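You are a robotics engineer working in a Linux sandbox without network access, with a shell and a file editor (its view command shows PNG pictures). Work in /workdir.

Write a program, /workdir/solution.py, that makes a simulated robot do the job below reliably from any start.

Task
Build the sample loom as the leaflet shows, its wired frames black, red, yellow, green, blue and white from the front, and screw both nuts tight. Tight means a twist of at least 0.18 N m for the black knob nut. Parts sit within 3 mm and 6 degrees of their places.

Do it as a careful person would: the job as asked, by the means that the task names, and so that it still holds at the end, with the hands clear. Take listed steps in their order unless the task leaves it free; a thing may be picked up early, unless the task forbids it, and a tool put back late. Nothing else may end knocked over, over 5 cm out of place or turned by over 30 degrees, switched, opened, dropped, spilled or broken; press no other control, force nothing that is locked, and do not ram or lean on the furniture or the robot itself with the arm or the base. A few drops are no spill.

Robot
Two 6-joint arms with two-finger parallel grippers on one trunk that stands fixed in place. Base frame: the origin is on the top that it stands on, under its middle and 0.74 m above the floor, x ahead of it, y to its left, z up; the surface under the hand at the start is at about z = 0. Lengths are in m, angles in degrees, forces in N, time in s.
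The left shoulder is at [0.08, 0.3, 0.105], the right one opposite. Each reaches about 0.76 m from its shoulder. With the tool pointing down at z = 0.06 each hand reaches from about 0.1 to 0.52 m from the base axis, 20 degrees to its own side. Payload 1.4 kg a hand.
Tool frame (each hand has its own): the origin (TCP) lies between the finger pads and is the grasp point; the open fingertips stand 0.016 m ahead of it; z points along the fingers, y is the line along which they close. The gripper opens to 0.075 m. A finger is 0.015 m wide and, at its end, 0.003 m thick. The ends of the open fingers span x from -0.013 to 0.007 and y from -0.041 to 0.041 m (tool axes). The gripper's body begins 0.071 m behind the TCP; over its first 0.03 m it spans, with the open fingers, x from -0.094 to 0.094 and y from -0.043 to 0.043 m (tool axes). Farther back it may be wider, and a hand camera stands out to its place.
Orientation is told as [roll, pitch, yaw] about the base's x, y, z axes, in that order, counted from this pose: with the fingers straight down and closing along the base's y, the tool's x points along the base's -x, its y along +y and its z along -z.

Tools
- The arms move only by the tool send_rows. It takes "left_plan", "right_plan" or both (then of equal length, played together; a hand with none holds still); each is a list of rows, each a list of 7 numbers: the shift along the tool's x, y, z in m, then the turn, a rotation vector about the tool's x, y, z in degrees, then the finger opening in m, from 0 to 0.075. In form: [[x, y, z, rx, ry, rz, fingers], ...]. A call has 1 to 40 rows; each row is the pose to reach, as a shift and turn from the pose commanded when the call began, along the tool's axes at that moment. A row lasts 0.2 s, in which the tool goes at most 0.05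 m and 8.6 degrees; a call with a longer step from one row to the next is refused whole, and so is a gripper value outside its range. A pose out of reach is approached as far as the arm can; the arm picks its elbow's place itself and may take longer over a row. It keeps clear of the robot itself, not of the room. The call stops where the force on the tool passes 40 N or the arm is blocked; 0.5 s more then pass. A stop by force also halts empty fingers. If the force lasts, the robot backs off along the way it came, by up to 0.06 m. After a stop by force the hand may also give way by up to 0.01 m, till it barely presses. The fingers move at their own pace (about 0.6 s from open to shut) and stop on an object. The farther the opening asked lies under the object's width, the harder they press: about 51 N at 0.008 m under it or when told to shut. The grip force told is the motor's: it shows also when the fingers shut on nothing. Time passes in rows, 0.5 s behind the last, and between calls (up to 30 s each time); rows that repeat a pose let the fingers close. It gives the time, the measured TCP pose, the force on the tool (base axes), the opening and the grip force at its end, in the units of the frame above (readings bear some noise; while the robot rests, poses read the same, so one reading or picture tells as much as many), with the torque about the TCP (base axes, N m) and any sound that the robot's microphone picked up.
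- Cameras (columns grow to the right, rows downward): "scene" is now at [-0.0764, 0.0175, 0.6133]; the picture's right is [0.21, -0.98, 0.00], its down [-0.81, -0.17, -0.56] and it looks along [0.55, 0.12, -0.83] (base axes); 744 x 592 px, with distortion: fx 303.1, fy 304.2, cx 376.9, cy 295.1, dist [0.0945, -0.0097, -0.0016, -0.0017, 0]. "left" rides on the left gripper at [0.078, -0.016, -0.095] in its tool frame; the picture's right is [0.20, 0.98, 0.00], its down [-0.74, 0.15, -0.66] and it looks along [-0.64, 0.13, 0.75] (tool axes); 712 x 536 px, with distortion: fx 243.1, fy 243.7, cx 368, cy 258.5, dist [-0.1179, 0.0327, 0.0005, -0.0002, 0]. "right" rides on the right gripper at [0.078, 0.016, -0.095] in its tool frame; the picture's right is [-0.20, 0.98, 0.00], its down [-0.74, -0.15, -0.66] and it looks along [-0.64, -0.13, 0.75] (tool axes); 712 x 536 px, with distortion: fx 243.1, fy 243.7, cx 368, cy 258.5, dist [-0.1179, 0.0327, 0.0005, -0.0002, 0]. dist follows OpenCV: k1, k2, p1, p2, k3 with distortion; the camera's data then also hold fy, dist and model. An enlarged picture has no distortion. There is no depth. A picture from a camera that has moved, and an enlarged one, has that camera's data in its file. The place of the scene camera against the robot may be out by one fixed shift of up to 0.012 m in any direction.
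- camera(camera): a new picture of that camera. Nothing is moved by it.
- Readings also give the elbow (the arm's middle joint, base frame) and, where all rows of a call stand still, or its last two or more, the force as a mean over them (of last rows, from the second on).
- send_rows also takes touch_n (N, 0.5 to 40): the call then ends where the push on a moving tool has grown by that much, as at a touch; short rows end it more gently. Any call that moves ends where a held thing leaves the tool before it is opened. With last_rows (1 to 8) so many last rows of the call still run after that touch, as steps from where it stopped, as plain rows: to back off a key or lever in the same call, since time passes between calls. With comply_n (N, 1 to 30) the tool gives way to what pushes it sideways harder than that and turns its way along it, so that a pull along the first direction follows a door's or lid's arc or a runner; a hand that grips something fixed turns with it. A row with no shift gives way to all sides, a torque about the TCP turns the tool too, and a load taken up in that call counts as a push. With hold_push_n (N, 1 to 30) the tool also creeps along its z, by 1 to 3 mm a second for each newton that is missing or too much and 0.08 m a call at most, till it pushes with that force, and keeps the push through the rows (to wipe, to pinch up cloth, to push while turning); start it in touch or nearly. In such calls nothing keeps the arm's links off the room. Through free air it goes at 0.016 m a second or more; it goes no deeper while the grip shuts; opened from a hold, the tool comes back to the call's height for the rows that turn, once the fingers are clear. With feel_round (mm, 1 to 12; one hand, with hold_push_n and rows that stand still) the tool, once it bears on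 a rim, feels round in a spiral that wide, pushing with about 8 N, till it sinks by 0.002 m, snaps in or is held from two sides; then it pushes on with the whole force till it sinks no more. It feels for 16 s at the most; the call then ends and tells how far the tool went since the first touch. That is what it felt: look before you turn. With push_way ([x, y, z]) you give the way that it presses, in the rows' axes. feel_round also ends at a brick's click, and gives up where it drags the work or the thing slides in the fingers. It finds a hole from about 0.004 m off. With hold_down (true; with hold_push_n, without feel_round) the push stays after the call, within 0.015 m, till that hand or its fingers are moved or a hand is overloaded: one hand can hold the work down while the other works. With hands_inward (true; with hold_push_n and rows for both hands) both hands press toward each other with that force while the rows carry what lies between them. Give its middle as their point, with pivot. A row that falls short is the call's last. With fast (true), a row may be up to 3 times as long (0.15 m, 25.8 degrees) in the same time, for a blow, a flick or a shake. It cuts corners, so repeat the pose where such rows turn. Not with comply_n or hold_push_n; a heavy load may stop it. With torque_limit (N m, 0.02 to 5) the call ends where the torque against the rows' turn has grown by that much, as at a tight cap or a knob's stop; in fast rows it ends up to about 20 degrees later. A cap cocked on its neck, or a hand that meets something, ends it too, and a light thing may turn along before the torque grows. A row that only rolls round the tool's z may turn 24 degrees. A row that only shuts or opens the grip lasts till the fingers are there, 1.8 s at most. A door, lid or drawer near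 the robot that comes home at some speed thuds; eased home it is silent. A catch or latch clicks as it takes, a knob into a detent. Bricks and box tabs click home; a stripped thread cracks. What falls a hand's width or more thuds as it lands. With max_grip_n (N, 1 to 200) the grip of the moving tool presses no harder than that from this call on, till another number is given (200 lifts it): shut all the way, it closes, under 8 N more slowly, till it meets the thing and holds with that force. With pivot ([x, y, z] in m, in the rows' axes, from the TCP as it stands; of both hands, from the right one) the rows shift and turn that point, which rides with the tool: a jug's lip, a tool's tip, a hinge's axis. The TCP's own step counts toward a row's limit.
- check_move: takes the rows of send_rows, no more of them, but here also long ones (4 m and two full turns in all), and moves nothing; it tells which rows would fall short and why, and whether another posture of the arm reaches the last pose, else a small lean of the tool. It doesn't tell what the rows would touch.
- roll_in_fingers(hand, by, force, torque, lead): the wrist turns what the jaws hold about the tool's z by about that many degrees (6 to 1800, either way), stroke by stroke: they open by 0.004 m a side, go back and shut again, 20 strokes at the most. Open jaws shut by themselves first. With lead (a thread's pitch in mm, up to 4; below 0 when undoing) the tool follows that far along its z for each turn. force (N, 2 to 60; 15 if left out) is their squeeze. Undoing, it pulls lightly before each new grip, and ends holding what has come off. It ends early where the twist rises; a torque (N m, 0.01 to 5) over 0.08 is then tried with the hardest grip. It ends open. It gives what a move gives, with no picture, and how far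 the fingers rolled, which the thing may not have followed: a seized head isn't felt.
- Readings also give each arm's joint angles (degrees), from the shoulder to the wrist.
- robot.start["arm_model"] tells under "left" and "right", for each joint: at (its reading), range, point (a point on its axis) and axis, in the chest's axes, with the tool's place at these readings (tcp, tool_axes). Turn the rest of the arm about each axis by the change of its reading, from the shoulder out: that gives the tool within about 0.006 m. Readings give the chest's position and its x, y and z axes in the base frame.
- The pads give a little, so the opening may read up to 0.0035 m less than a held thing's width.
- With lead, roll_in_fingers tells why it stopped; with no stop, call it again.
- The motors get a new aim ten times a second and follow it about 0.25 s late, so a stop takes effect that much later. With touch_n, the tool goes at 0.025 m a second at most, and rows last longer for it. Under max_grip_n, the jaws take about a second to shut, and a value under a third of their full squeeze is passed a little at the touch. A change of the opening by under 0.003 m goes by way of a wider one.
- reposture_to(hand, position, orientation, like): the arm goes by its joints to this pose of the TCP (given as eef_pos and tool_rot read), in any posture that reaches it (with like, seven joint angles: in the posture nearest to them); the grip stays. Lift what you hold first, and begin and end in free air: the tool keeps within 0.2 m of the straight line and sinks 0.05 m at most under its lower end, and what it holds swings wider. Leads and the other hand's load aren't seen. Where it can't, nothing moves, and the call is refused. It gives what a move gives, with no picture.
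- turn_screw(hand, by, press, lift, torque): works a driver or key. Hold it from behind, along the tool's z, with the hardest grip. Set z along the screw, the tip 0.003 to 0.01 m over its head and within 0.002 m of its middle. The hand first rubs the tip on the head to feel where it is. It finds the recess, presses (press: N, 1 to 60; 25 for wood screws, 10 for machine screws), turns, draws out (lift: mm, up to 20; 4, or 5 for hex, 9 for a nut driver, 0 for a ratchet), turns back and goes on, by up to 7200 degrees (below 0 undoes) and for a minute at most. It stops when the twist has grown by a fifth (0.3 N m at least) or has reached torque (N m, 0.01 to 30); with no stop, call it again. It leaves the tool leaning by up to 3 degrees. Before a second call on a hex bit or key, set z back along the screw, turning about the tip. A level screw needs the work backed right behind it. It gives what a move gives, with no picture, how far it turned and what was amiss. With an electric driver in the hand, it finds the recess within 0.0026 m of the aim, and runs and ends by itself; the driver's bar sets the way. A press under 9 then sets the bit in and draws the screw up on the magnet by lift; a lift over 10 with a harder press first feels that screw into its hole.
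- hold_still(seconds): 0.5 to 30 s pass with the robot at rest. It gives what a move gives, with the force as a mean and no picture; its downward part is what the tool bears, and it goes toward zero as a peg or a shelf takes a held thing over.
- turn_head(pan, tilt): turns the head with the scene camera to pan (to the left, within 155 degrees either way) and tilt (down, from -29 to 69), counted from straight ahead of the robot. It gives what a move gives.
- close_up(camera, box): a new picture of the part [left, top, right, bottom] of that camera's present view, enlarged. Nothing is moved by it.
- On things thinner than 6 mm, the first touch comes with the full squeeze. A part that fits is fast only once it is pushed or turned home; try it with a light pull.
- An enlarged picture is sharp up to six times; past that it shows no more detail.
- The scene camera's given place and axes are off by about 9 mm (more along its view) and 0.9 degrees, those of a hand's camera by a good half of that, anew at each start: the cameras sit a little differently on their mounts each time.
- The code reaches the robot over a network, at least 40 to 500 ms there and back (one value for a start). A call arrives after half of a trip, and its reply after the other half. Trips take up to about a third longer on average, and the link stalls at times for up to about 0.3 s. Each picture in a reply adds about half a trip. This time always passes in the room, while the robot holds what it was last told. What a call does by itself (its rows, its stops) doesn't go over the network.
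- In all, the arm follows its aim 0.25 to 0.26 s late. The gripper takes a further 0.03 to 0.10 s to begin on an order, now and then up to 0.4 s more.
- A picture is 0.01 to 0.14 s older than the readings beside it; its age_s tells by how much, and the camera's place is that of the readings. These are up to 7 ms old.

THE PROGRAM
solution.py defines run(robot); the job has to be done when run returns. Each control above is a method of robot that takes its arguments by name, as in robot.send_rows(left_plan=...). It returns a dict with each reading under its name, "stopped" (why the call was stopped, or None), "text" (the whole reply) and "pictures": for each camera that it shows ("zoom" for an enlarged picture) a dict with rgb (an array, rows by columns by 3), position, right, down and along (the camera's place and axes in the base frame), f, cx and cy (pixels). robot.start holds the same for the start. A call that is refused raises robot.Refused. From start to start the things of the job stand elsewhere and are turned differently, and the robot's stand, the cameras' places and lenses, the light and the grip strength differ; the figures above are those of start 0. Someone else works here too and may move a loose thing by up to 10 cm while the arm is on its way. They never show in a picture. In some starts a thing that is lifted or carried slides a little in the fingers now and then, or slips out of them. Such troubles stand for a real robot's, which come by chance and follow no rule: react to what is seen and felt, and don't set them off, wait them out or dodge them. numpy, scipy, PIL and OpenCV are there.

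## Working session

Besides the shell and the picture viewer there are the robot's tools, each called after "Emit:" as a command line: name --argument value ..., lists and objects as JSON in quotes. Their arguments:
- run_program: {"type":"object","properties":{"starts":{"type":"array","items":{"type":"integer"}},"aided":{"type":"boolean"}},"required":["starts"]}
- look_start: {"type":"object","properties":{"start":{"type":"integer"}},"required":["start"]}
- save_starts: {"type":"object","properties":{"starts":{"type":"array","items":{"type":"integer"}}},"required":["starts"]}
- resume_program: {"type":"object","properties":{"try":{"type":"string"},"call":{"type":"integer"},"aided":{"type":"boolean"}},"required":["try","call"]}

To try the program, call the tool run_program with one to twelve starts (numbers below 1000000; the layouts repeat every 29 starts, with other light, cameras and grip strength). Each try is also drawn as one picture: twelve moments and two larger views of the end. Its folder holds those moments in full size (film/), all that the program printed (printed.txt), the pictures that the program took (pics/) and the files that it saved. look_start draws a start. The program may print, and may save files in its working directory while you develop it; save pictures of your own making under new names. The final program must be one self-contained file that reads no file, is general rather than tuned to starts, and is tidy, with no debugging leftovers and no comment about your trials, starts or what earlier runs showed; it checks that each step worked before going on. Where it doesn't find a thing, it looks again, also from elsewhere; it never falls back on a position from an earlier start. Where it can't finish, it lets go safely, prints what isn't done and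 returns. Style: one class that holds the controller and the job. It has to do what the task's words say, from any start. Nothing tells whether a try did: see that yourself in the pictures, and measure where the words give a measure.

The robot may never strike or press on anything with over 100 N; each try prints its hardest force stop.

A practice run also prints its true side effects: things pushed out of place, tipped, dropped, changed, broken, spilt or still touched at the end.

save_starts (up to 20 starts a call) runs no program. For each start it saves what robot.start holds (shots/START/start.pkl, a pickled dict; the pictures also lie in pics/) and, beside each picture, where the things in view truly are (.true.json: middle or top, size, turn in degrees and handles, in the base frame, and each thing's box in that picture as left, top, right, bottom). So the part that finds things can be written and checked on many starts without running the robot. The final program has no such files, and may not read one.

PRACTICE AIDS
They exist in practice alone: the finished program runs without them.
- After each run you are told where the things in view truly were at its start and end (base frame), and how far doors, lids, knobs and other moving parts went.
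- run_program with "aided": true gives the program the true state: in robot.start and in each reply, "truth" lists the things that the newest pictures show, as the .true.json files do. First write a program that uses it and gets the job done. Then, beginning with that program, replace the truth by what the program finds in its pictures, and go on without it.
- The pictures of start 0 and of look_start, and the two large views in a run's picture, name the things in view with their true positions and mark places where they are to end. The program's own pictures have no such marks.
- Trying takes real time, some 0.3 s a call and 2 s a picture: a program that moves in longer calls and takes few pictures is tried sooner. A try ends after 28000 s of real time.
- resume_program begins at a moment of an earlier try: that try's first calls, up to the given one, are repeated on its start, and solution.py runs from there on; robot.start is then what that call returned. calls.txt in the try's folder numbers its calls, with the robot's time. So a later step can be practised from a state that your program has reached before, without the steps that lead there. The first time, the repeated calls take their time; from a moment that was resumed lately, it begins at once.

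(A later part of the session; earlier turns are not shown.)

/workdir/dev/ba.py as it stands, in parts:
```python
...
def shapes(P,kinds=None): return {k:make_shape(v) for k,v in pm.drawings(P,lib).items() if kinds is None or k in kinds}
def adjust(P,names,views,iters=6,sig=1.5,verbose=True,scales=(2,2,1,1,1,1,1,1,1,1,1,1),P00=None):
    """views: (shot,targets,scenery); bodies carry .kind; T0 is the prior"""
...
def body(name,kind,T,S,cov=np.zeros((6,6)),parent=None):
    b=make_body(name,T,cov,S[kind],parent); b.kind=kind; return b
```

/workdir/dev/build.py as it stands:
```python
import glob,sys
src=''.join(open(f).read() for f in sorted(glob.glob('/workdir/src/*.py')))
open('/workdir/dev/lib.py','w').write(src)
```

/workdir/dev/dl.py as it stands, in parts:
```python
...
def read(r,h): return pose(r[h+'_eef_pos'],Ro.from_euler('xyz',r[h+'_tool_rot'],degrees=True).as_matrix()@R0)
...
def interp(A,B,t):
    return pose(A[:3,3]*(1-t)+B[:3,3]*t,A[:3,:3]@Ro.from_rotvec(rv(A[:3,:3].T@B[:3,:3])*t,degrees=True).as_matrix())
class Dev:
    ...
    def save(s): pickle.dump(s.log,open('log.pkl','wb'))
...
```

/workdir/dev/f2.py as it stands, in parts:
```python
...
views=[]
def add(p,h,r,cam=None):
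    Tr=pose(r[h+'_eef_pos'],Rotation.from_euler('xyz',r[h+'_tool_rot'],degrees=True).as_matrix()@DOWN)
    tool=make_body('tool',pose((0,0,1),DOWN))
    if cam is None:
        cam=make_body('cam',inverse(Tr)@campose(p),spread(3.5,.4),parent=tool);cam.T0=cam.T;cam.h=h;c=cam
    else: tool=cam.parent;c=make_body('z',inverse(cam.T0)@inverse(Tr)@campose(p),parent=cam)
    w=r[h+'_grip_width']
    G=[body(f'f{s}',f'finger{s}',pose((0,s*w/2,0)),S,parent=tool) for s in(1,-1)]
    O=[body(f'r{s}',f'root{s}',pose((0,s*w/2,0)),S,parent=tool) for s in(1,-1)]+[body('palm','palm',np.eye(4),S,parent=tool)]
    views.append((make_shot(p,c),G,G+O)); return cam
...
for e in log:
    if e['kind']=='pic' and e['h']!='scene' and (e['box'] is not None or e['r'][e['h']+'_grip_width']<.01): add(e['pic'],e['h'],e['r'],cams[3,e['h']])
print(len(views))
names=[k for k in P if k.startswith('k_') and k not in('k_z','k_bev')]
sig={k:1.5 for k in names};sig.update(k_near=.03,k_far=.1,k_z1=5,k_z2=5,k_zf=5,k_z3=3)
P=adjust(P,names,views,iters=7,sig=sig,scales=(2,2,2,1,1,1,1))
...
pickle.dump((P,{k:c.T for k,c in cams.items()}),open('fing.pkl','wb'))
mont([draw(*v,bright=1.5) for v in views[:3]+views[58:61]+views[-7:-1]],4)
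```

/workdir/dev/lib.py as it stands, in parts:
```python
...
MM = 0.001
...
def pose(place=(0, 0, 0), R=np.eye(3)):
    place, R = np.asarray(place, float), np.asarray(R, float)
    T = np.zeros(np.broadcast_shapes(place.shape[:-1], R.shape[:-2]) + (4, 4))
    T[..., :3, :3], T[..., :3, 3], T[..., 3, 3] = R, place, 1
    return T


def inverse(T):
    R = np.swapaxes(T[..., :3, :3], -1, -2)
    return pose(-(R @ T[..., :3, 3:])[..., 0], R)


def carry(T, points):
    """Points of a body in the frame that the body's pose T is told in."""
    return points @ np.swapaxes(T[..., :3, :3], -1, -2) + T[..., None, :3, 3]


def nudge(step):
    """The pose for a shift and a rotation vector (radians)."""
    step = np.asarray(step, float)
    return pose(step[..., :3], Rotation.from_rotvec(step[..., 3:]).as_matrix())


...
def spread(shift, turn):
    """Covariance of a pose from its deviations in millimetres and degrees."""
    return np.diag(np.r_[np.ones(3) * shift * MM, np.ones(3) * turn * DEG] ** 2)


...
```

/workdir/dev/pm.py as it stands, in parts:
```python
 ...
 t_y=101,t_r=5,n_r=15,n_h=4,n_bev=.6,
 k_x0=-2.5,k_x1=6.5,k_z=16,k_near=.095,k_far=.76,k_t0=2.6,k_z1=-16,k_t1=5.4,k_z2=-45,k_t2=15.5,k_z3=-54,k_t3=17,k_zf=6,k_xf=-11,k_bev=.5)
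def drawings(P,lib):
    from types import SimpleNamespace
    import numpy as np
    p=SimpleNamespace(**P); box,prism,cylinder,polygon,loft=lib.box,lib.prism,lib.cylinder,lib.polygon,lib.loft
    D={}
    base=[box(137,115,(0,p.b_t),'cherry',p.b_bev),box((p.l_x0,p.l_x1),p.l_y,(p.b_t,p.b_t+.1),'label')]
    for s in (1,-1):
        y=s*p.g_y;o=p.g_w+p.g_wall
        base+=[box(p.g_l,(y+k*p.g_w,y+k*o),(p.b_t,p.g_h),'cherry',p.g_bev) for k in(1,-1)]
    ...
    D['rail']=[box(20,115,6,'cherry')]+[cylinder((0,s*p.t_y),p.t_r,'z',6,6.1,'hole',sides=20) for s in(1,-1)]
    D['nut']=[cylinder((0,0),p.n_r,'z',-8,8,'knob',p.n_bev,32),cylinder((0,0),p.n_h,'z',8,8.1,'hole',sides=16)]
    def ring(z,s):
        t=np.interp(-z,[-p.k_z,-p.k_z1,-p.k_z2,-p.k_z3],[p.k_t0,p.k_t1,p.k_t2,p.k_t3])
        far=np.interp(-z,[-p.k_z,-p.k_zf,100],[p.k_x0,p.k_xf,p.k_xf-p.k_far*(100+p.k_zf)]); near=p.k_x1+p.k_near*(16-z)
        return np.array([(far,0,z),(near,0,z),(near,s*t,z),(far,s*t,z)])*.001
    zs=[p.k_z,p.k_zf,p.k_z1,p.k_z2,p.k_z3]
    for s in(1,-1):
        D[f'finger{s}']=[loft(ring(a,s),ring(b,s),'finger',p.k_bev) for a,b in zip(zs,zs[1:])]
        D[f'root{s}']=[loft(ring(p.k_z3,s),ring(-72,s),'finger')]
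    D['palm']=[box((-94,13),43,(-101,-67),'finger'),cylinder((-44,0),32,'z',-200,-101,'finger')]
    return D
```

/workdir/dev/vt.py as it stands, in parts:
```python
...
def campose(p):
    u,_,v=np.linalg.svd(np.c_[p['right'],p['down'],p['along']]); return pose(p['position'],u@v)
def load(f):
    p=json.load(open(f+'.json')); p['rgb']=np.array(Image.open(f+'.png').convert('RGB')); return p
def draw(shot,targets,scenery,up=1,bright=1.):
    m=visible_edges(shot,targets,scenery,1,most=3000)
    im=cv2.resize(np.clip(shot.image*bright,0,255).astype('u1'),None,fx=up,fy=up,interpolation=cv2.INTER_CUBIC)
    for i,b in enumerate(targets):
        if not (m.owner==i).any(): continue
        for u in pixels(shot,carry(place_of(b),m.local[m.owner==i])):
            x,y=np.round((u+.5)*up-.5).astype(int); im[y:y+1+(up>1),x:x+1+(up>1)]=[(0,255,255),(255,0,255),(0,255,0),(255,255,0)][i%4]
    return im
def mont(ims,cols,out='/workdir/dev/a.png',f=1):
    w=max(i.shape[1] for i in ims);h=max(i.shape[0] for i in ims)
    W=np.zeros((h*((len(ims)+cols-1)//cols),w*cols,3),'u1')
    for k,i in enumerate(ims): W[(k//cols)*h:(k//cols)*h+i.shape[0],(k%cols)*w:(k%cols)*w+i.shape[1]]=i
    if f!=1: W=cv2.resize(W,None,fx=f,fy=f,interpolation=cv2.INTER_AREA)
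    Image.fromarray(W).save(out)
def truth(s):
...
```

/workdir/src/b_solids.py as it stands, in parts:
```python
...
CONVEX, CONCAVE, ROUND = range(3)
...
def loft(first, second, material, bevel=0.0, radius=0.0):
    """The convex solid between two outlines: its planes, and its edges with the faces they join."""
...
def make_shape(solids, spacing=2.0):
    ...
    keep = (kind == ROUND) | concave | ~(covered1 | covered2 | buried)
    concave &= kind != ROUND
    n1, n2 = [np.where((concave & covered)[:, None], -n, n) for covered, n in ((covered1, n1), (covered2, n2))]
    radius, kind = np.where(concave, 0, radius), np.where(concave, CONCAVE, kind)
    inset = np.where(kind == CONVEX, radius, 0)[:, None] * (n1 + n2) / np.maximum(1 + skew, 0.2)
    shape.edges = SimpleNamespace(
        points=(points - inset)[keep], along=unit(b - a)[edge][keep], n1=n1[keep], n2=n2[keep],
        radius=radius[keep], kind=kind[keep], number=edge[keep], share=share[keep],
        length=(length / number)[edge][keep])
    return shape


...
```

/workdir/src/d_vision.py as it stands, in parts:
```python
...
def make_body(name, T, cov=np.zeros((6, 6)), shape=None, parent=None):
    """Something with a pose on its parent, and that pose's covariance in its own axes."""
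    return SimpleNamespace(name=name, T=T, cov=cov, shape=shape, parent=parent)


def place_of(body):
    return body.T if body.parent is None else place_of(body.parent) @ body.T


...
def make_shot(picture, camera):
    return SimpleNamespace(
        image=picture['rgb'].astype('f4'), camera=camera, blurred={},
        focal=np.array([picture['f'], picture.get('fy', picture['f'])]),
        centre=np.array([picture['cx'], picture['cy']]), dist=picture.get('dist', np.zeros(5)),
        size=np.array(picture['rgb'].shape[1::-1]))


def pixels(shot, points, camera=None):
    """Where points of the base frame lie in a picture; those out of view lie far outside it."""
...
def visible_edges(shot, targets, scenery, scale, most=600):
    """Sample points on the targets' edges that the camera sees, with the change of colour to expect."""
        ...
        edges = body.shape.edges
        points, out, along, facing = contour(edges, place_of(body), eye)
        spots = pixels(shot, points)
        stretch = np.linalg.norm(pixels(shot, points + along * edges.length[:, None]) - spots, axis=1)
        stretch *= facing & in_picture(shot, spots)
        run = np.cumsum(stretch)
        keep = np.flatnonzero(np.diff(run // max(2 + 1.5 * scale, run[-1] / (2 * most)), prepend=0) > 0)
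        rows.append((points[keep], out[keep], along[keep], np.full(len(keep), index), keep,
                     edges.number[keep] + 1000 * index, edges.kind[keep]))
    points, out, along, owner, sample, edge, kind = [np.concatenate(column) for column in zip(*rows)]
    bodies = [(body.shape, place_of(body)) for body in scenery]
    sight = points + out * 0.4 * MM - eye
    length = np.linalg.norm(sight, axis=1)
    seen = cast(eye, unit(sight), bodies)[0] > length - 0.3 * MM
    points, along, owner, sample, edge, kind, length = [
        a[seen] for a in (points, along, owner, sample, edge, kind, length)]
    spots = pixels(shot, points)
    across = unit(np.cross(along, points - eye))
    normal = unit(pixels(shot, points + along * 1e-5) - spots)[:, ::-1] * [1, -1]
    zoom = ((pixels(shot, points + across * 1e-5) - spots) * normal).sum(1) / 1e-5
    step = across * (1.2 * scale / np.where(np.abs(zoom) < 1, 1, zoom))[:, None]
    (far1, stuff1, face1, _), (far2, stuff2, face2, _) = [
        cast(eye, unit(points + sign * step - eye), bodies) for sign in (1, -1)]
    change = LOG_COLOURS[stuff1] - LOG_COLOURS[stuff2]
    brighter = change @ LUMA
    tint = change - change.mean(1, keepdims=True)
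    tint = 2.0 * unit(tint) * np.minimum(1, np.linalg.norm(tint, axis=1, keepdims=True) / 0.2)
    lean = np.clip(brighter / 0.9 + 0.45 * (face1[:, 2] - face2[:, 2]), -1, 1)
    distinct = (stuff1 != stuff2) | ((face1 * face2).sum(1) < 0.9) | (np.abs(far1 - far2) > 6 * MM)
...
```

View /workdir/dev/a.png

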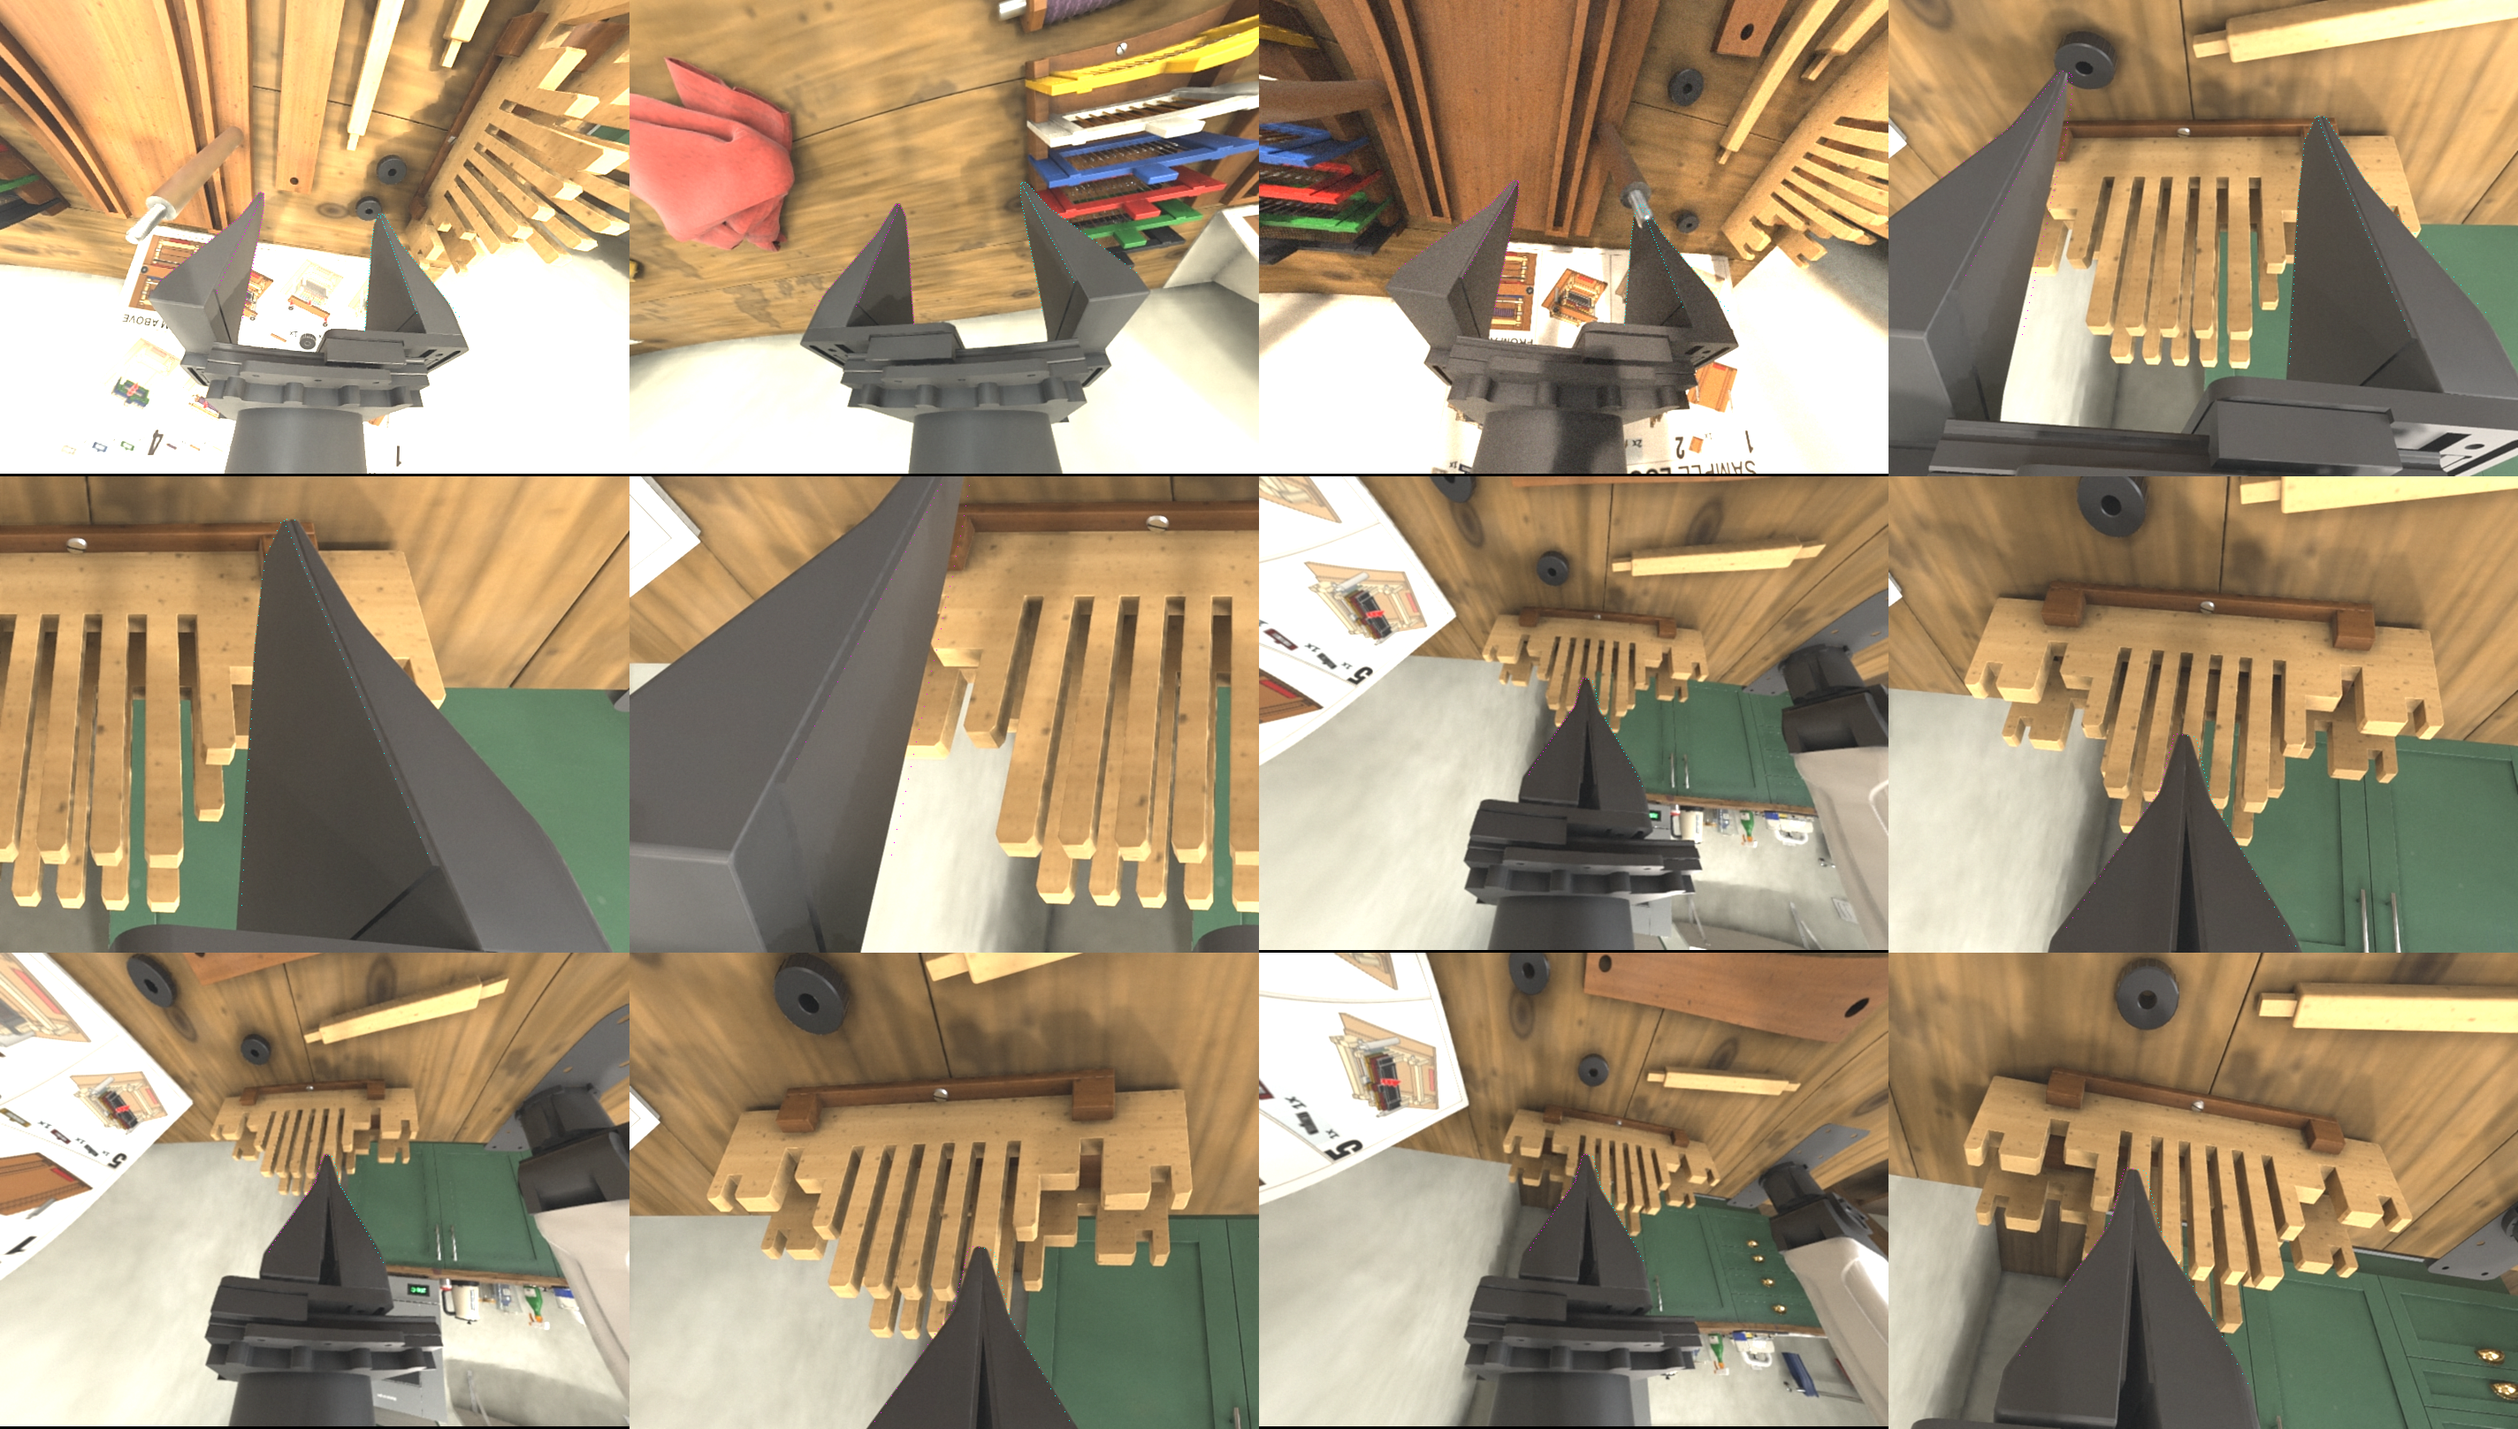

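```bash
cd /workdir/dev && python - <<'EOF'
from PIL import Image
im=Image.open('a.png')
a=im.crop((0,539,1424,1078)); b=im.crop((2136,539,2848,1078)); c=im.crop((100,180,456,450)).resize((712,540),Image.NEAREST)
W=Image.new('RGB',(1424,1078));W.paste(a,(0,0));W.paste(b,(0,539));W.paste(c,(712,539));W.save('b.png')
EOF
```

```text
(no output)
```

View /workdir/dev/b.png

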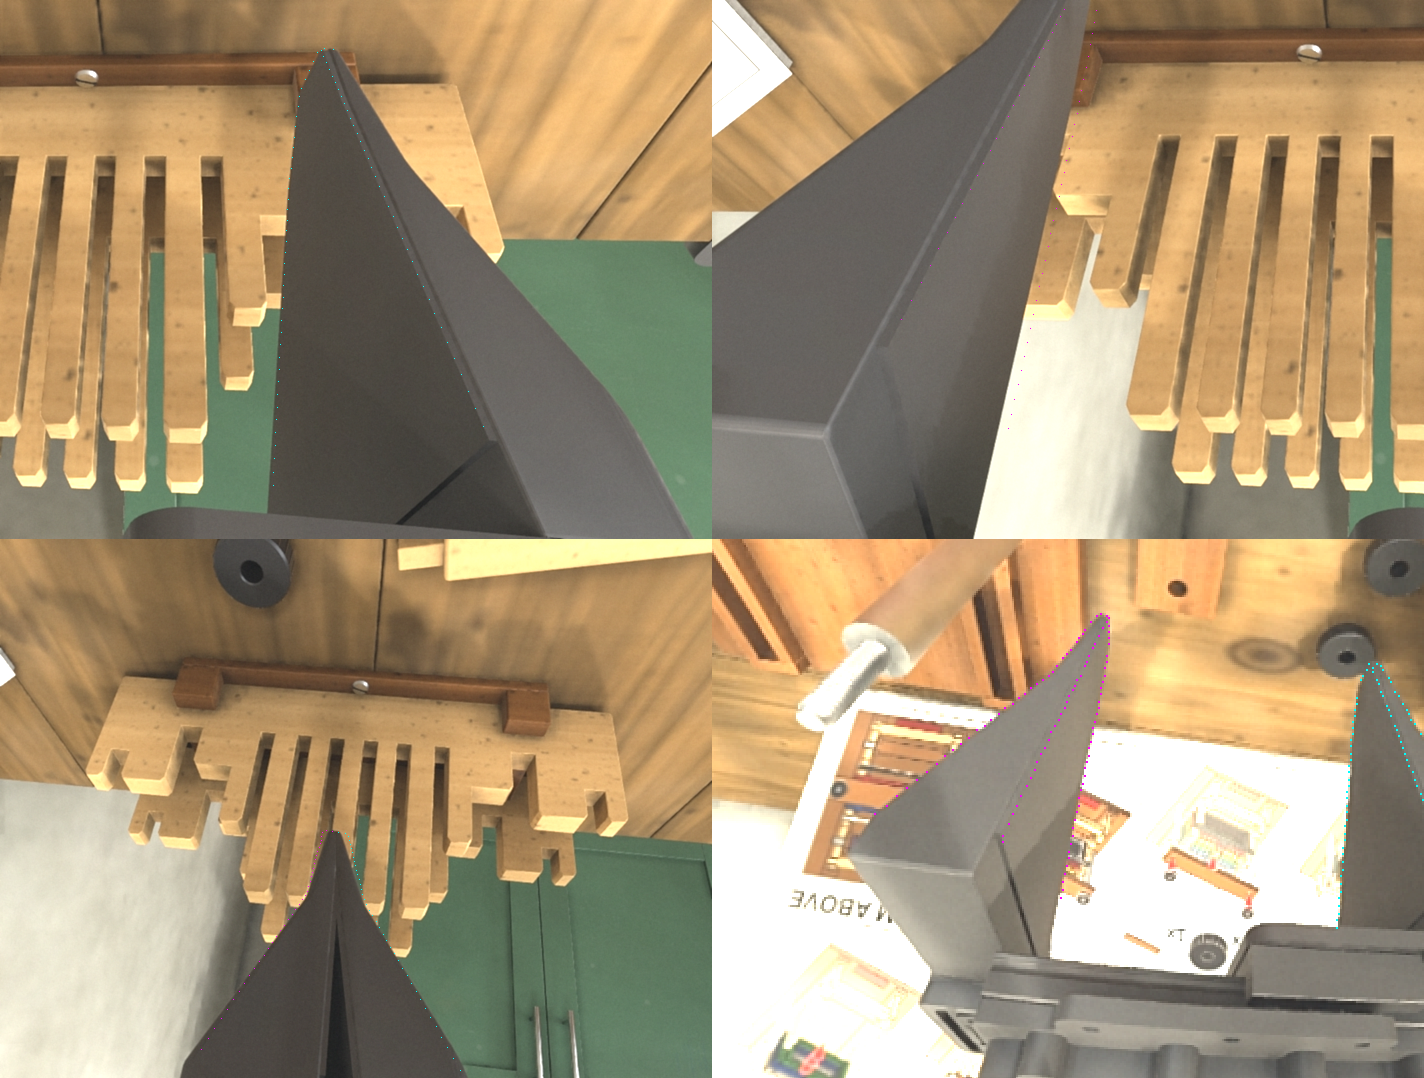

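```bash
cd /workdir && python - <<'EOF'
s=open('src/d_vision.py').read()
s=s.replace("""                     edges.number[keep] + 1000 * index, edges.kind[keep]))
    points, out, along, owner, sample, edge, kind = [np.concatenate(column) for column in zip(*rows)]""","""                     edges.number[keep] + 1000 * index, edges.kind[keep], edges.slack[keep]))
    points, out, along, owner, sample, edge, kind, slack = [np.concatenate(column) for column in zip(*rows)]""")
s=s.replace("sight = points + out * 0.4 * MM - eye","sight = points + out * (slack[:, None] + 0.2 * MM) - eye")
s=s.replace("""    points, along, owner, sample, edge, kind, length = [
        a[seen] for a in (points, along, owner, sample, edge, kind, length)]""","""    points, along, owner, sample, edge, kind, slack, length = [
        a[seen] for a in (points, along, owner, sample, edge, kind, slack, length)]""")
s=s.replace("    step = across * (1.2 * scale / np.where(np.abs(zoom) < 1, 1, zoom))[:, None]","    step = across * (np.sign(zoom) * np.maximum(1.2 * scale / (np.abs(zoom) + 1), slack))[:, None]")
open('src/d_vision.py','w').write(s)
s=open('src/b_solids.py').read()
s=s.replace("        length=(length / number)[edge][keep])","        length=(length / number)[edge][keep], slack=(np.where(kind == ROUND, 0.04, 0.6) * radius + 0.15 * MM)[keep])")
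open('src/b_solids.py','w').write(s)
s=open('dev/pm.py').read()
s=s.replace("k_zf=6,k_xf=-11,k_bev=.5)","k_zf=4,k_xf=-14,k_bev=.3,k_xf2=-14,k_far2=.7,k_near2=.095)")
a=s.index("    def ring(");b=s.index("    D['palm']")
s=s[:a]+'''    def ring(z,s,o):
        t=np.interp(-z,[-p.k_z,-p.k_z1,-p.k_z2,-p.k_z3],[p.k_t0,p.k_t1,p.k_t2,p.k_t3])
        xf,fa,ne=(p.k_xf,p.k_far,p.k_near) if o else (p.k_xf2,p.k_far2,p.k_near2)
        far=np.interp(-z,[-p.k_z,-p.k_zf,100],[p.k_x0,xf,xf-fa*(100+p.k_zf)]); near=p.k_x1+ne*(16-z)
        return np.array([(far,0,z),(near,0,z),(near,s*t,z),(far,s*t,z)])*.001
    zs=[p.k_z,p.k_zf,p.k_z1,p.k_z2,p.k_z3]
    for s in(1,-1):
      for h,o in(('left',s>0),('right',s<0)):
        D[f'finger{h}{s}']=[loft(ring(a,s,o),ring(b,s,o),'finger',p.k_bev) for a,b in zip(zs,zs[1:])]
        D[f'root{h}{s}']=[loft(ring(p.k_z3,s,o),ring(-72,s,o),'finger')]
'''+s[b:]
open('dev/pm.py','w').write(s)
s=open('dev/f2.py').read()
s=s.replace("f'finger{s}'","f'finger{h}{s}'").replace("f'root{s}'","f'root{h}{s}'").replace("spread(3.5,.4)","spread(np.array([4,4,5.5]),.4)").replace("k_near=.03,","k_near=.03,k_near2=.03,k_far2=.1,")
s=s.replace("(e['box'] is not None or e['r'][e['h']+'_grip_width']<.01)","e['box'] is not None and e['r'][e['h']+'_grip_width']>.01")
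s=s.replace("mont([draw(*v,bright=1.5) for v in views[:3]+views[58:61]+views[-7:-1]],4)","mont([draw(*v,bright=1.5) for v in views[58:61]+views[-5:-2]],3)")
open('dev/f2.py','w').write(s)
EOF
python dev/build.py; cd dev; python f2.py
```

```text
78
0 11601 score 0.7283933723747441
1 12078 score 0.7322067677983156
2 12214 score 0.7287891684243513
3 14821 score 0.6607770592078783
4 14840 score 0.6670032559843128
5 14861 score 0.670033124162972
6 14854 score 0.6696567267246776
k_x0=-3.92(0.49), k_x1=6.07(0.47), k_near=0.08(0.00), k_far=0.71(0.00), k_t0=3.49(0.04), k_z1=-14.37(0.22), k_t1=6.49(0.05), k_z2=-45.94(1.59), k_t2=16.15(0.47), k_z3=-59.89(0.16), k_t3=20.07(0.07), k_zf=2.52(0.68), k_xf=-16.49(0.63), k_xf2=-15.18(0.58), k_far2=0.54(0.01), k_near2=0.11(0.00)
left [ 1.5477  1.0558 -1.8604  0.1515 -0.2356  0.011 ] [4.6355 3.4659 4.2583 0.3898 0.4096 0.2572] [ 8.3591  7.9122 13.098   0.9949  1.0294  0.5692]
right [ 1.06   -1.6941 -1.8215  0.1239  0.6466  0.0016] [5.4035 3.7731 5.3441 0.3605 0.3475 0.2652] [12.7586  8.8638 13.3735  0.9296  1.2759  0.5407]
```

View /workdir/dev/a.png

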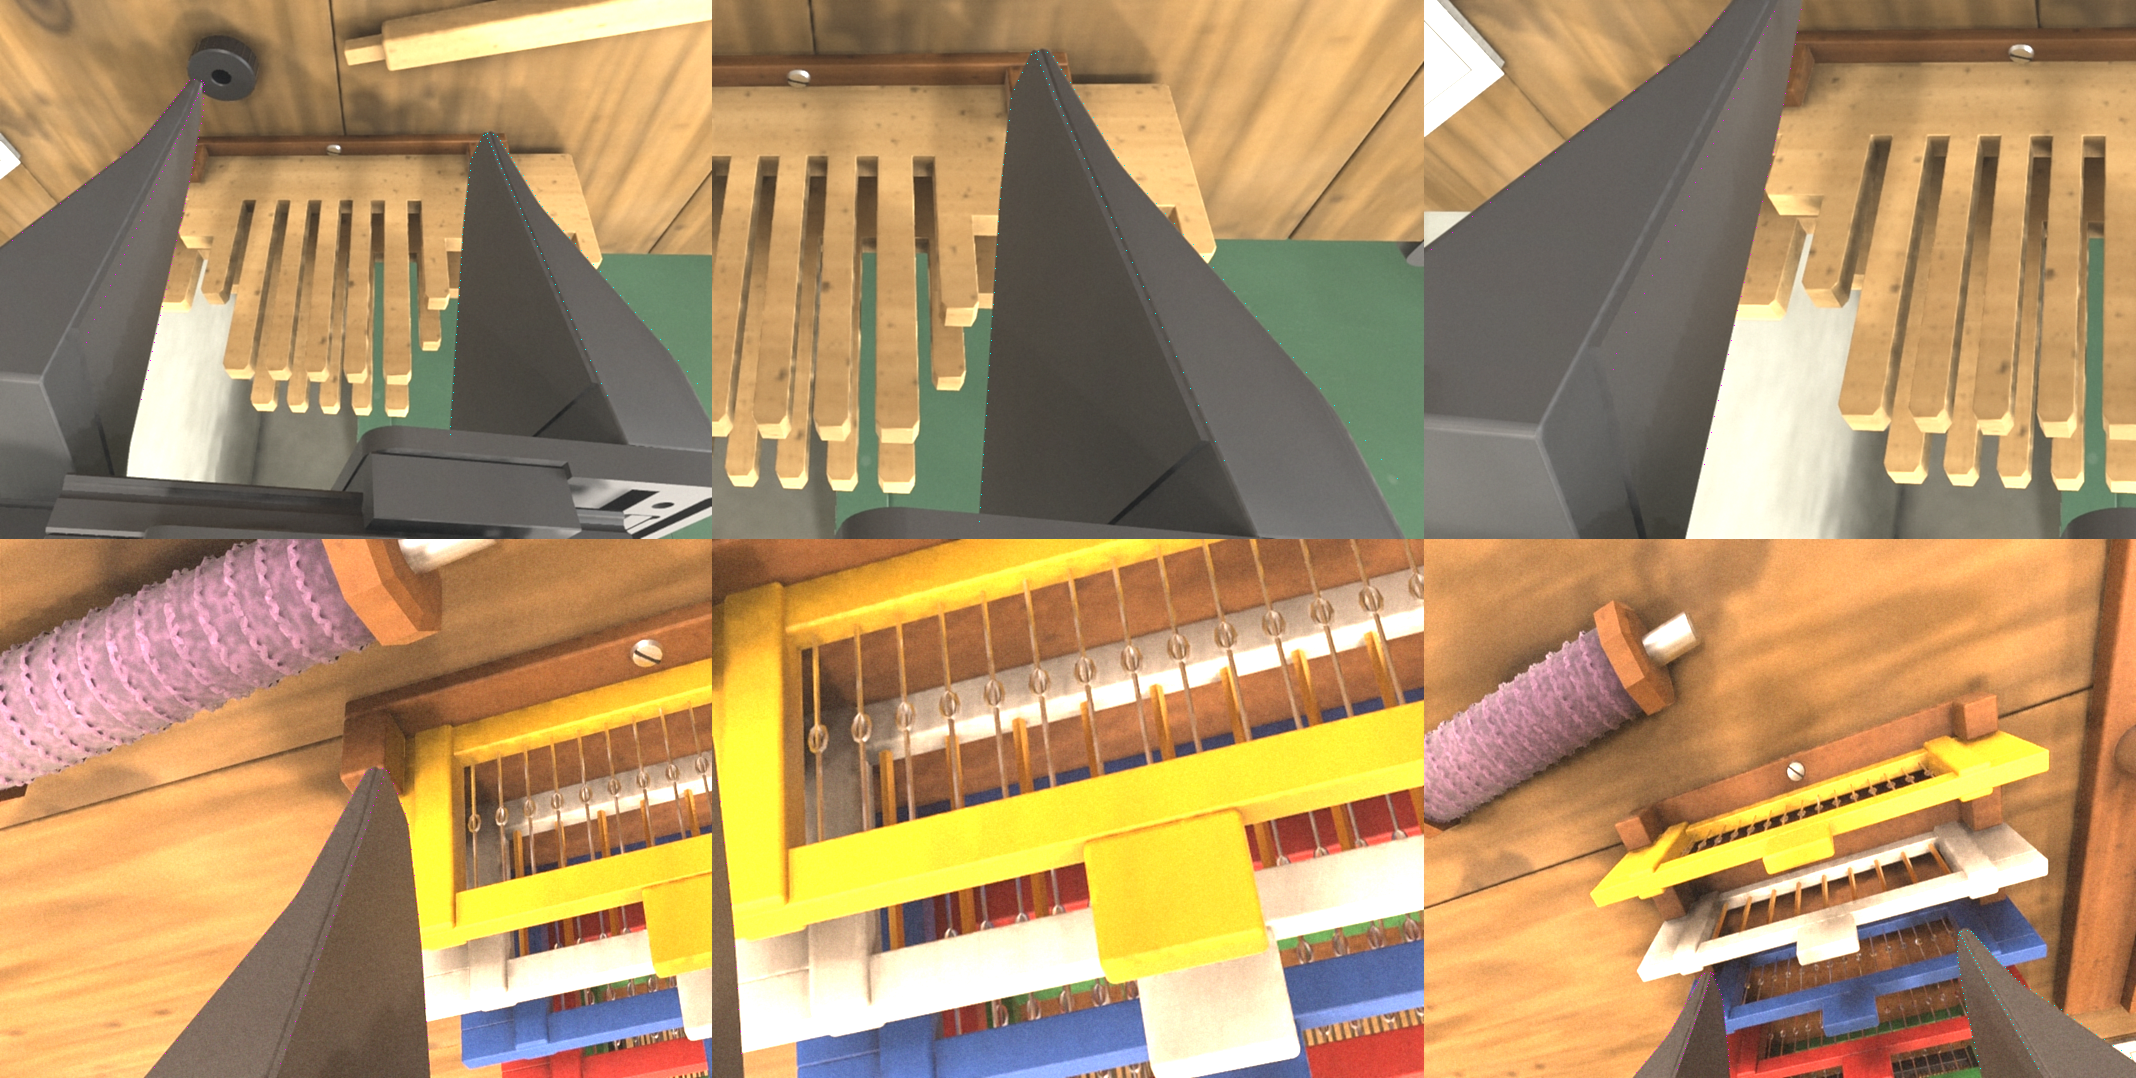

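```bash
cd /workdir/dev && cat > f3.py <<'EOF'
from ba import *
P,mounts=pickle.load(open('fing.pkl','rb'));P={**pm.P0,**{k:v for k,v in P.items() if k.startswith('k_')}}
S=shapes(P);rng=np.random.default_rng(0)
views=[];st=pickle.load(open(f'/workdir/shots/3/start.pkl','rb'))
def rd(r,h): return pose(r[h+'_eef_pos'],Rotation.from_euler('xyz',r[h+'_tool_rot'],degrees=True).as_matrix()@DOWN)
B=[body(f'{k}{j}',k,T,S) for j,(k,T) in enumerate(truth(3))]
for run in('006','007'):
  log=pickle.load(open(f'/workdir/runs/{run}_start3/log.pkl','rb'));stations=[]
  for e in log:
    if e['kind']!='pic' or e['h']=='scene' or e['tag']=='grip2': continue
    if e['box'] is None: stations.append([])
    stations[-1].append(e)
  for es in stations:
    e=es[0];h=e['h'];p=e['pic'];given=inverse(rd(st,h))@campose(load(f'/workdir/shots/3/pics/000_{h}'))
    tool=make_body('tool',campose(p)@inverse(given),spread(8,3.5));tool.T0=tool.T
    cam=make_body('cam',mounts[3,h],parent=tool);w=e['r'][h+'_grip_width']
    G=[body('g',f'{n}{h}{s}',pose((0,s*w/2,0)),S,parent=tool) for s in(1,-1) for n in('finger','root')]+[body('palm','palm',np.eye(4),S,parent=tool)]
    shots=[make_shot(x['pic'],make_body('z',inverse(campose(p))@campose(x['pic']),parent=cam)) for x in es]
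    r=fit(shots[:1],B,B+G,rng);print(run,h,e['tag'],len(es),f'{r.score:.2f}',(gap(tool.T0,tool.T)*np.r_[[1000]*3,[1/DEG]*3]).round(1))
    views+=[(s,[b for b in B],B+G) for s in shots]
for b in B:
    b.cov=spread(np.array([.4,.4,.15]),np.array([.1,.1,.4]))
    if b.kind in('rack','stand'): b.cov=spread(np.array([1,2,.01]),np.array([.01,.01,.1]))
    if b.kind in('yellow',): b.cov=spread(np.array([1,3,.1]),np.array([.1,2,.4]))
names=[k for k in P if not k.startswith('k_')]
sig={k:(.25 if 'bev' in k else 2) for k in names};sig.update({k:5 for k in names if k[:2] in('r_','q_')})
P=adjust(P,names,views,iters=8,sig=sig,scales=(3,2,2,1,1,1,1,1))
for b in B: print(b.name,(gap(b.T0,b.T)*np.r_[[1000]*3,[1/DEG]*3]).round(1))
for v in views: v[0].blurred={}
pickle.dump((P,views),open('dims.pkl','wb'))
EOF
time python f3.py
```

```text
006 left side 4 0.26 [-0.7  5.7 -1.7  2.5 -1.7 -3.5]
006 left side2 3 0.56 [-3.6 -1.6 -0.8 -0.3 -0.5 -3.7]
006 left small 4 0.41 [-1.7 -1.4  1.7 -1.3 -0.7 -3.4]
006 left base 4 0.48 [-1.1  0.1  1.5 -0.7 -0.3 -3.4]
006 left base2 3 0.49 [-0.6 -0.9  1.8 -0.8 -0.5 -3.3]
006 left bar 2 0.44 [-1.3  1.2  3.3 -0.9 -0.1 -3.5]
006 right frames 4 0.50 [2.4 0.4 6.8 0.1 3.5 5. ]
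006 right frames2 2 0.49 [-0.8  1.8  0.2  0.3  3.3  5.4]
006 right warp 2 0.41 [ 1.5 11.8 -3.9 -0.4  2.7  6.8]
006 right cloth 2 0.35 [-3.5  7.8 -0.5 -0.9  3.7  6.2]
006 right grip 1 0.48 [12.3 -5.5  3.9 -0.4  4.2  5.8]
006 right grip 1 0.43 [15.1 -3.6  3.7 -0.9  4.5  5.8]
006 left open0.075 1 0.45 [-2.7  0.3  0.7 -0.5 -0.7 -3.6]
006 left open0.04 1 0.45 [-3.1  0.7  0.8 -0.4 -0.5 -3.6]
006 left open0.012 1 0.46 [-3.2  0.8  0.7 -0.4 -0.4 -3.5]
006 left open0 1 0.46 [-3.1  0.8  0.5 -0.4 -0.4 -3.5]
007 left side 2 0.47 [-4.7 -2.4 -0.2  0.3 -0.2 -3.6]
007 left side 2 0.50 [-4.4 -1.6 -0.1  0.2 -0.4 -3.6]
007 left side 2 0.52 [-3.1 -2.  -0.4  0.2 -0.5 -3.3]
0 37661 score 0.6469205976103943
1 46424 score 0.6438068193391501
2 46363 score 0.6469549485862135
3 57985 score 0.5969189662753425
4 58309 score 0.6003118022955067
5 58227 score 0.6010995820971853
6 58149 score 0.6005141738696589
7 58105 score 0.6006436657843928
b_t=15.72(0.09), b_bev=1.38(0.11), g_y=71.16(0.03), g_w=6.55(0.03), g_wall=7.62(0.06), g_h=25.79(0.09), g_l=124.41(0.08), g_end=8.41(0.10), g_bev=-0.18(0.12), p_y=100.95(0.04), p_r=8.44(0.02), p_h=131.56(0.09), st_r=3.72(0.06), st_bev=0.34(0.24), l_x0=-132.47(0.05), l_x1=-111.97(0.07), l_y=40.22(0.06), s_bev=0.28(0.06), s_ch=1.65(0.03), s_x1=7.96(0.02), s_x2=23.96(0.02), s_x3=41.92(0.02), s_w=3.27(0.02), s_z=30.39(0.06), s_bx=79.91(0.04), s_bw=5.28(0.03), s_bz=29.94(0.10), s_cx=110.86(0.05), s_cw=4.27(0.04), s_cz=48.37(0.10), s_end=63.92(0.05), s_step=51.97(0.05), s_low=82.01(0.05), s_lowx=55.94(0.04), f_t=3.32(0.03), f_h=62.23(0.05), f_bar=9.78(0.06), f_bar0=9.89(0.06), f_in=53.89(0.04), f_out=64.00(0.06), f_rt=4.81(0.04), f_tw=10.99(0.03), f_tt=3.17(0.05), f_bev=0.80(0.10), f_tbev=0.58(0.12), r_x=10.00(5.00), r_y=73.02(0.04), r_w=5.90(0.03), r_h=26.13(0.07), r_gap=3.44(0.27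), r_t=6.00(5.00), r_px=103.36(0.26), r_py=78.76(0.10), r_first=12.32(0.09), q_x=79.86(0.07), q_w=9.86(0.05), q_h=25.69(0.14), q_gap=14.96(1.65), q_out=15.37(1.65), q_px=89.42(0.13), q_py=41.60(1.65), c_l=64.19(0.04), c_w=3.96(0.04), c_h=3.97(0.06), c_bev=1.67(0.05), c_tbev=0.39(0.14), m_l=62.43(0.05), m_f=8.42(0.04), m_r=11.32(0.05), m_rw=13.93(0.03), m_p=3.83(0.04), m_fr=16.05(0.03), t_y=101.06(0.05), t_r=4.77(0.03), n_r=15.09(0.03), n_h=4.30(0.03), n_bev=0.77(0.12)
base0 [-0.7 -0.2  0.4  0.  -0.  -0.3]
side1 [-0.3  0.4 -0.  -0.   0.2  0.1]
side2 [-0.2  0.2  0.1 -0.   0.1  0. ]
red3 [ 0.6 -0.1 -0.1  0.1 -0.2 -0.1]
yellow4 [ 0.4 -0.2  0.1  0.1 -0.2 -0. ]
green5 [ 0.3 -0.  -0.   0.  -0.1 -0.1]
blue6 [ 0.4 -0.2 -0.  -0.  -0.1 -0.1]
black7 [ 0.5 -0.3 -0.2 -0.1  0.  -0.4]
white8 [ 0.4 -0.1  0.1  0.  -0.2 -0.1]
warp9 [ 0.7  0.4  0.1 -0.2 -0.1 -0.4]
cloth10 [ 0.5 -0.2  0.2  0.   0.   0.1]
bar11 [-0.3  0.2  0.1 -0.1 -0.1  0.2]
bar12 [ 0.2 -0.3  0.  -0.1 -0.3  0. ]
rail13 [ 0.3 -0.2  0.2 -0.   0.1 -0.3]
nut14 [-0.3 -0.6 -0.   0.1 -0.1  0. ]
nut15 [ 0.4  0.1 -0.2  0.  -0.1 -0. ]
rack16 [-0.  -0.2 -0.   0.  -0.  -0. ]
stand17 [-0.1 -0.5 -0.   0.  -0.  -0. ]
real	1m7.843s
user	1m49.694s
sys	0m0.922s
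```

```bash
cd /workdir/dev && python - <<'EOF'
s=open('pm.py').read()
s=s.replace("def drawings","""P0.update(b_t=16,g_y=71,g_w=6.5,g_h=26,g_l=124.5,g_end=8,g_bev=.3,p_r=8.5,p_h=131.5,l_x0=-132.5,l_x1=-112,s_ch=1.7,s_w=3.3,s_bw=5.3,s_cx=111,s_cw=4.3,s_low=82,s_lowx=56,
 f_in=54,f_out=64,f_tt=3,f_tbev=.6,r_y=73,r_w=6,r_h=26,r_px=103.4,r_py=79,r_first=12,r_gap=3.5,q_h=26,q_gap=6.5,q_out=16,c_l=64,c_bev=1.6,c_tbev=.4,m_l=62.5,m_r=11.3,m_fr=16,m_p=4.5,t_r=4.8,n_h=4.3,s_bev=.3)
def drawings""",1)
open('pm.py','w').write(s)
s=open('f3.py').read()
s=s.replace("tool=make_body('tool',campose(p)@inverse(given),spread(8,3.5));tool.T0=tool.T","tool=make_body('tool',campose(p)@inverse(given)@nudge(np.r_[0,0,0,np.array([0,-.4,-3.5] if h=='left' else [0,3.5,5.5])*DEG]),spread(3 if h=='left' else 8,1));tool.T0=tool.T")
s=s.replace("scales=(3,2,2,1,1,1,1,1)","scales=(2,2,1,1,1,1)").replace("iters=8","iters=6")
open('f3.py','w').write(s)
EOF
python f3.py | tail -22 | head -5; cat > f4.py <<'EOF'
from ba import *
P,views=pickle.load(open('dims.pkl','rb'))
import sys
def dr(v):
    shot,t,sc=v
    m=visible_edges(shot,t,sc,1,most=3000);im=np.clip(shot.image*1.2,0,255).astype('u1')
    for i,b in enumerate(t):
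        if (m.owner==i).any():
            for u in pixels(shot,carry(place_of(b),m.local[m.owner==i])):
                x,y=np.round(u).astype(int); im[y,x]=(0,255,255)
    return cv2.resize(im,None,fx=1.4,fy=1.4,interpolation=cv2.INTER_CUBIC)
mont([dr(views[int(i)]) for i in sys.argv[1:]],2)
EOF
python f4.py 13 16 17 10 19 43
```

```text
3 58433 score 0.6362941468149368
4 58653 score 0.636496630860346
5 58484 score 0.6368513677215664
b_t=15.86(0.09), b_bev=1.40(0.11), g_y=71.15(0.03), g_w=6.58(0.03), g_wall=7.57(0.06), g_h=25.91(0.09), g_l=124.44(0.08), g_end=8.35(0.10), g_bev=-0.30(0.12), p_y=100.94(0.04), p_r=8.44(0.02), p_h=131.72(0.09), st_r=3.74(0.06), st_bev=0.39(0.24), l_x0=-132.46(0.05), l_x1=-111.96(0.07), l_y=40.21(0.06), s_bev=0.18(0.05), s_ch=1.67(0.02), s_x1=7.99(0.01), s_x2=23.94(0.02), s_x3=41.97(0.02), s_w=3.35(0.01), s_z=30.17(0.05), s_bx=80.00(0.04), s_bw=5.30(0.03), s_bz=29.88(0.09), s_cx=110.93(0.05), s_cw=4.27(0.04), s_cz=48.29(0.09), s_end=63.88(0.04), s_step=51.91(0.05), s_low=82.00(0.04), s_lowx=55.92(0.03), f_t=3.32(0.03), f_h=62.26(0.05), f_bar=9.79(0.06), f_bar0=9.91(0.06), f_in=53.90(0.04), f_out=64.00(0.06), f_rt=4.81(0.04), f_tw=10.97(0.03), f_tt=3.14(0.05), f_bev=0.81(0.10), f_tbev=0.46(0.12), r_x=10.00(5.00), r_y=73.03(0.04), r_w=5.90(0.03), r_h=26.17(0.07), r_gap=3.44(0.26), r_t=6.00(5.00), r_px=103.37(0.26), r_py=78.77(0.10), r_first=12.37(0.10), q_x=80.06(0.05), q_w=9.78(0.04), q_h=25.84(0.11), q_gap=7.43(0.27), q_out=17.25(0.26), q_px=89.41(0.12), q_py=43.40(0.28), c_l=64.18(0.04), c_w=3.94(0.04), c_h=3.96(0.06), c_bev=1.65(0.05), c_tbev=0.32(0.14), m_l=62.44(0.05), m_f=8.42(0.04), m_r=11.32(0.05), m_rw=13.93(0.03), m_p=3.81(0.04), m_fr=16.05(0.03), t_y=101.07(0.05), t_r=4.76(0.03), n_r=15.09(0.03), n_h=4.28(0.03), n_bev=0.70(0.12)
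base0 [-0.7 -0.2  0.3  0.  -0.1 -0.3]Traceback (most recent call last):
  File "/workdir/dev/f4.py", line 12, in <module>
    mont([dr(views[int(i)]) for i in sys.argv[1:]],2)
             ~~~~~^^^^^^^^
IndexError: list index out of range
```

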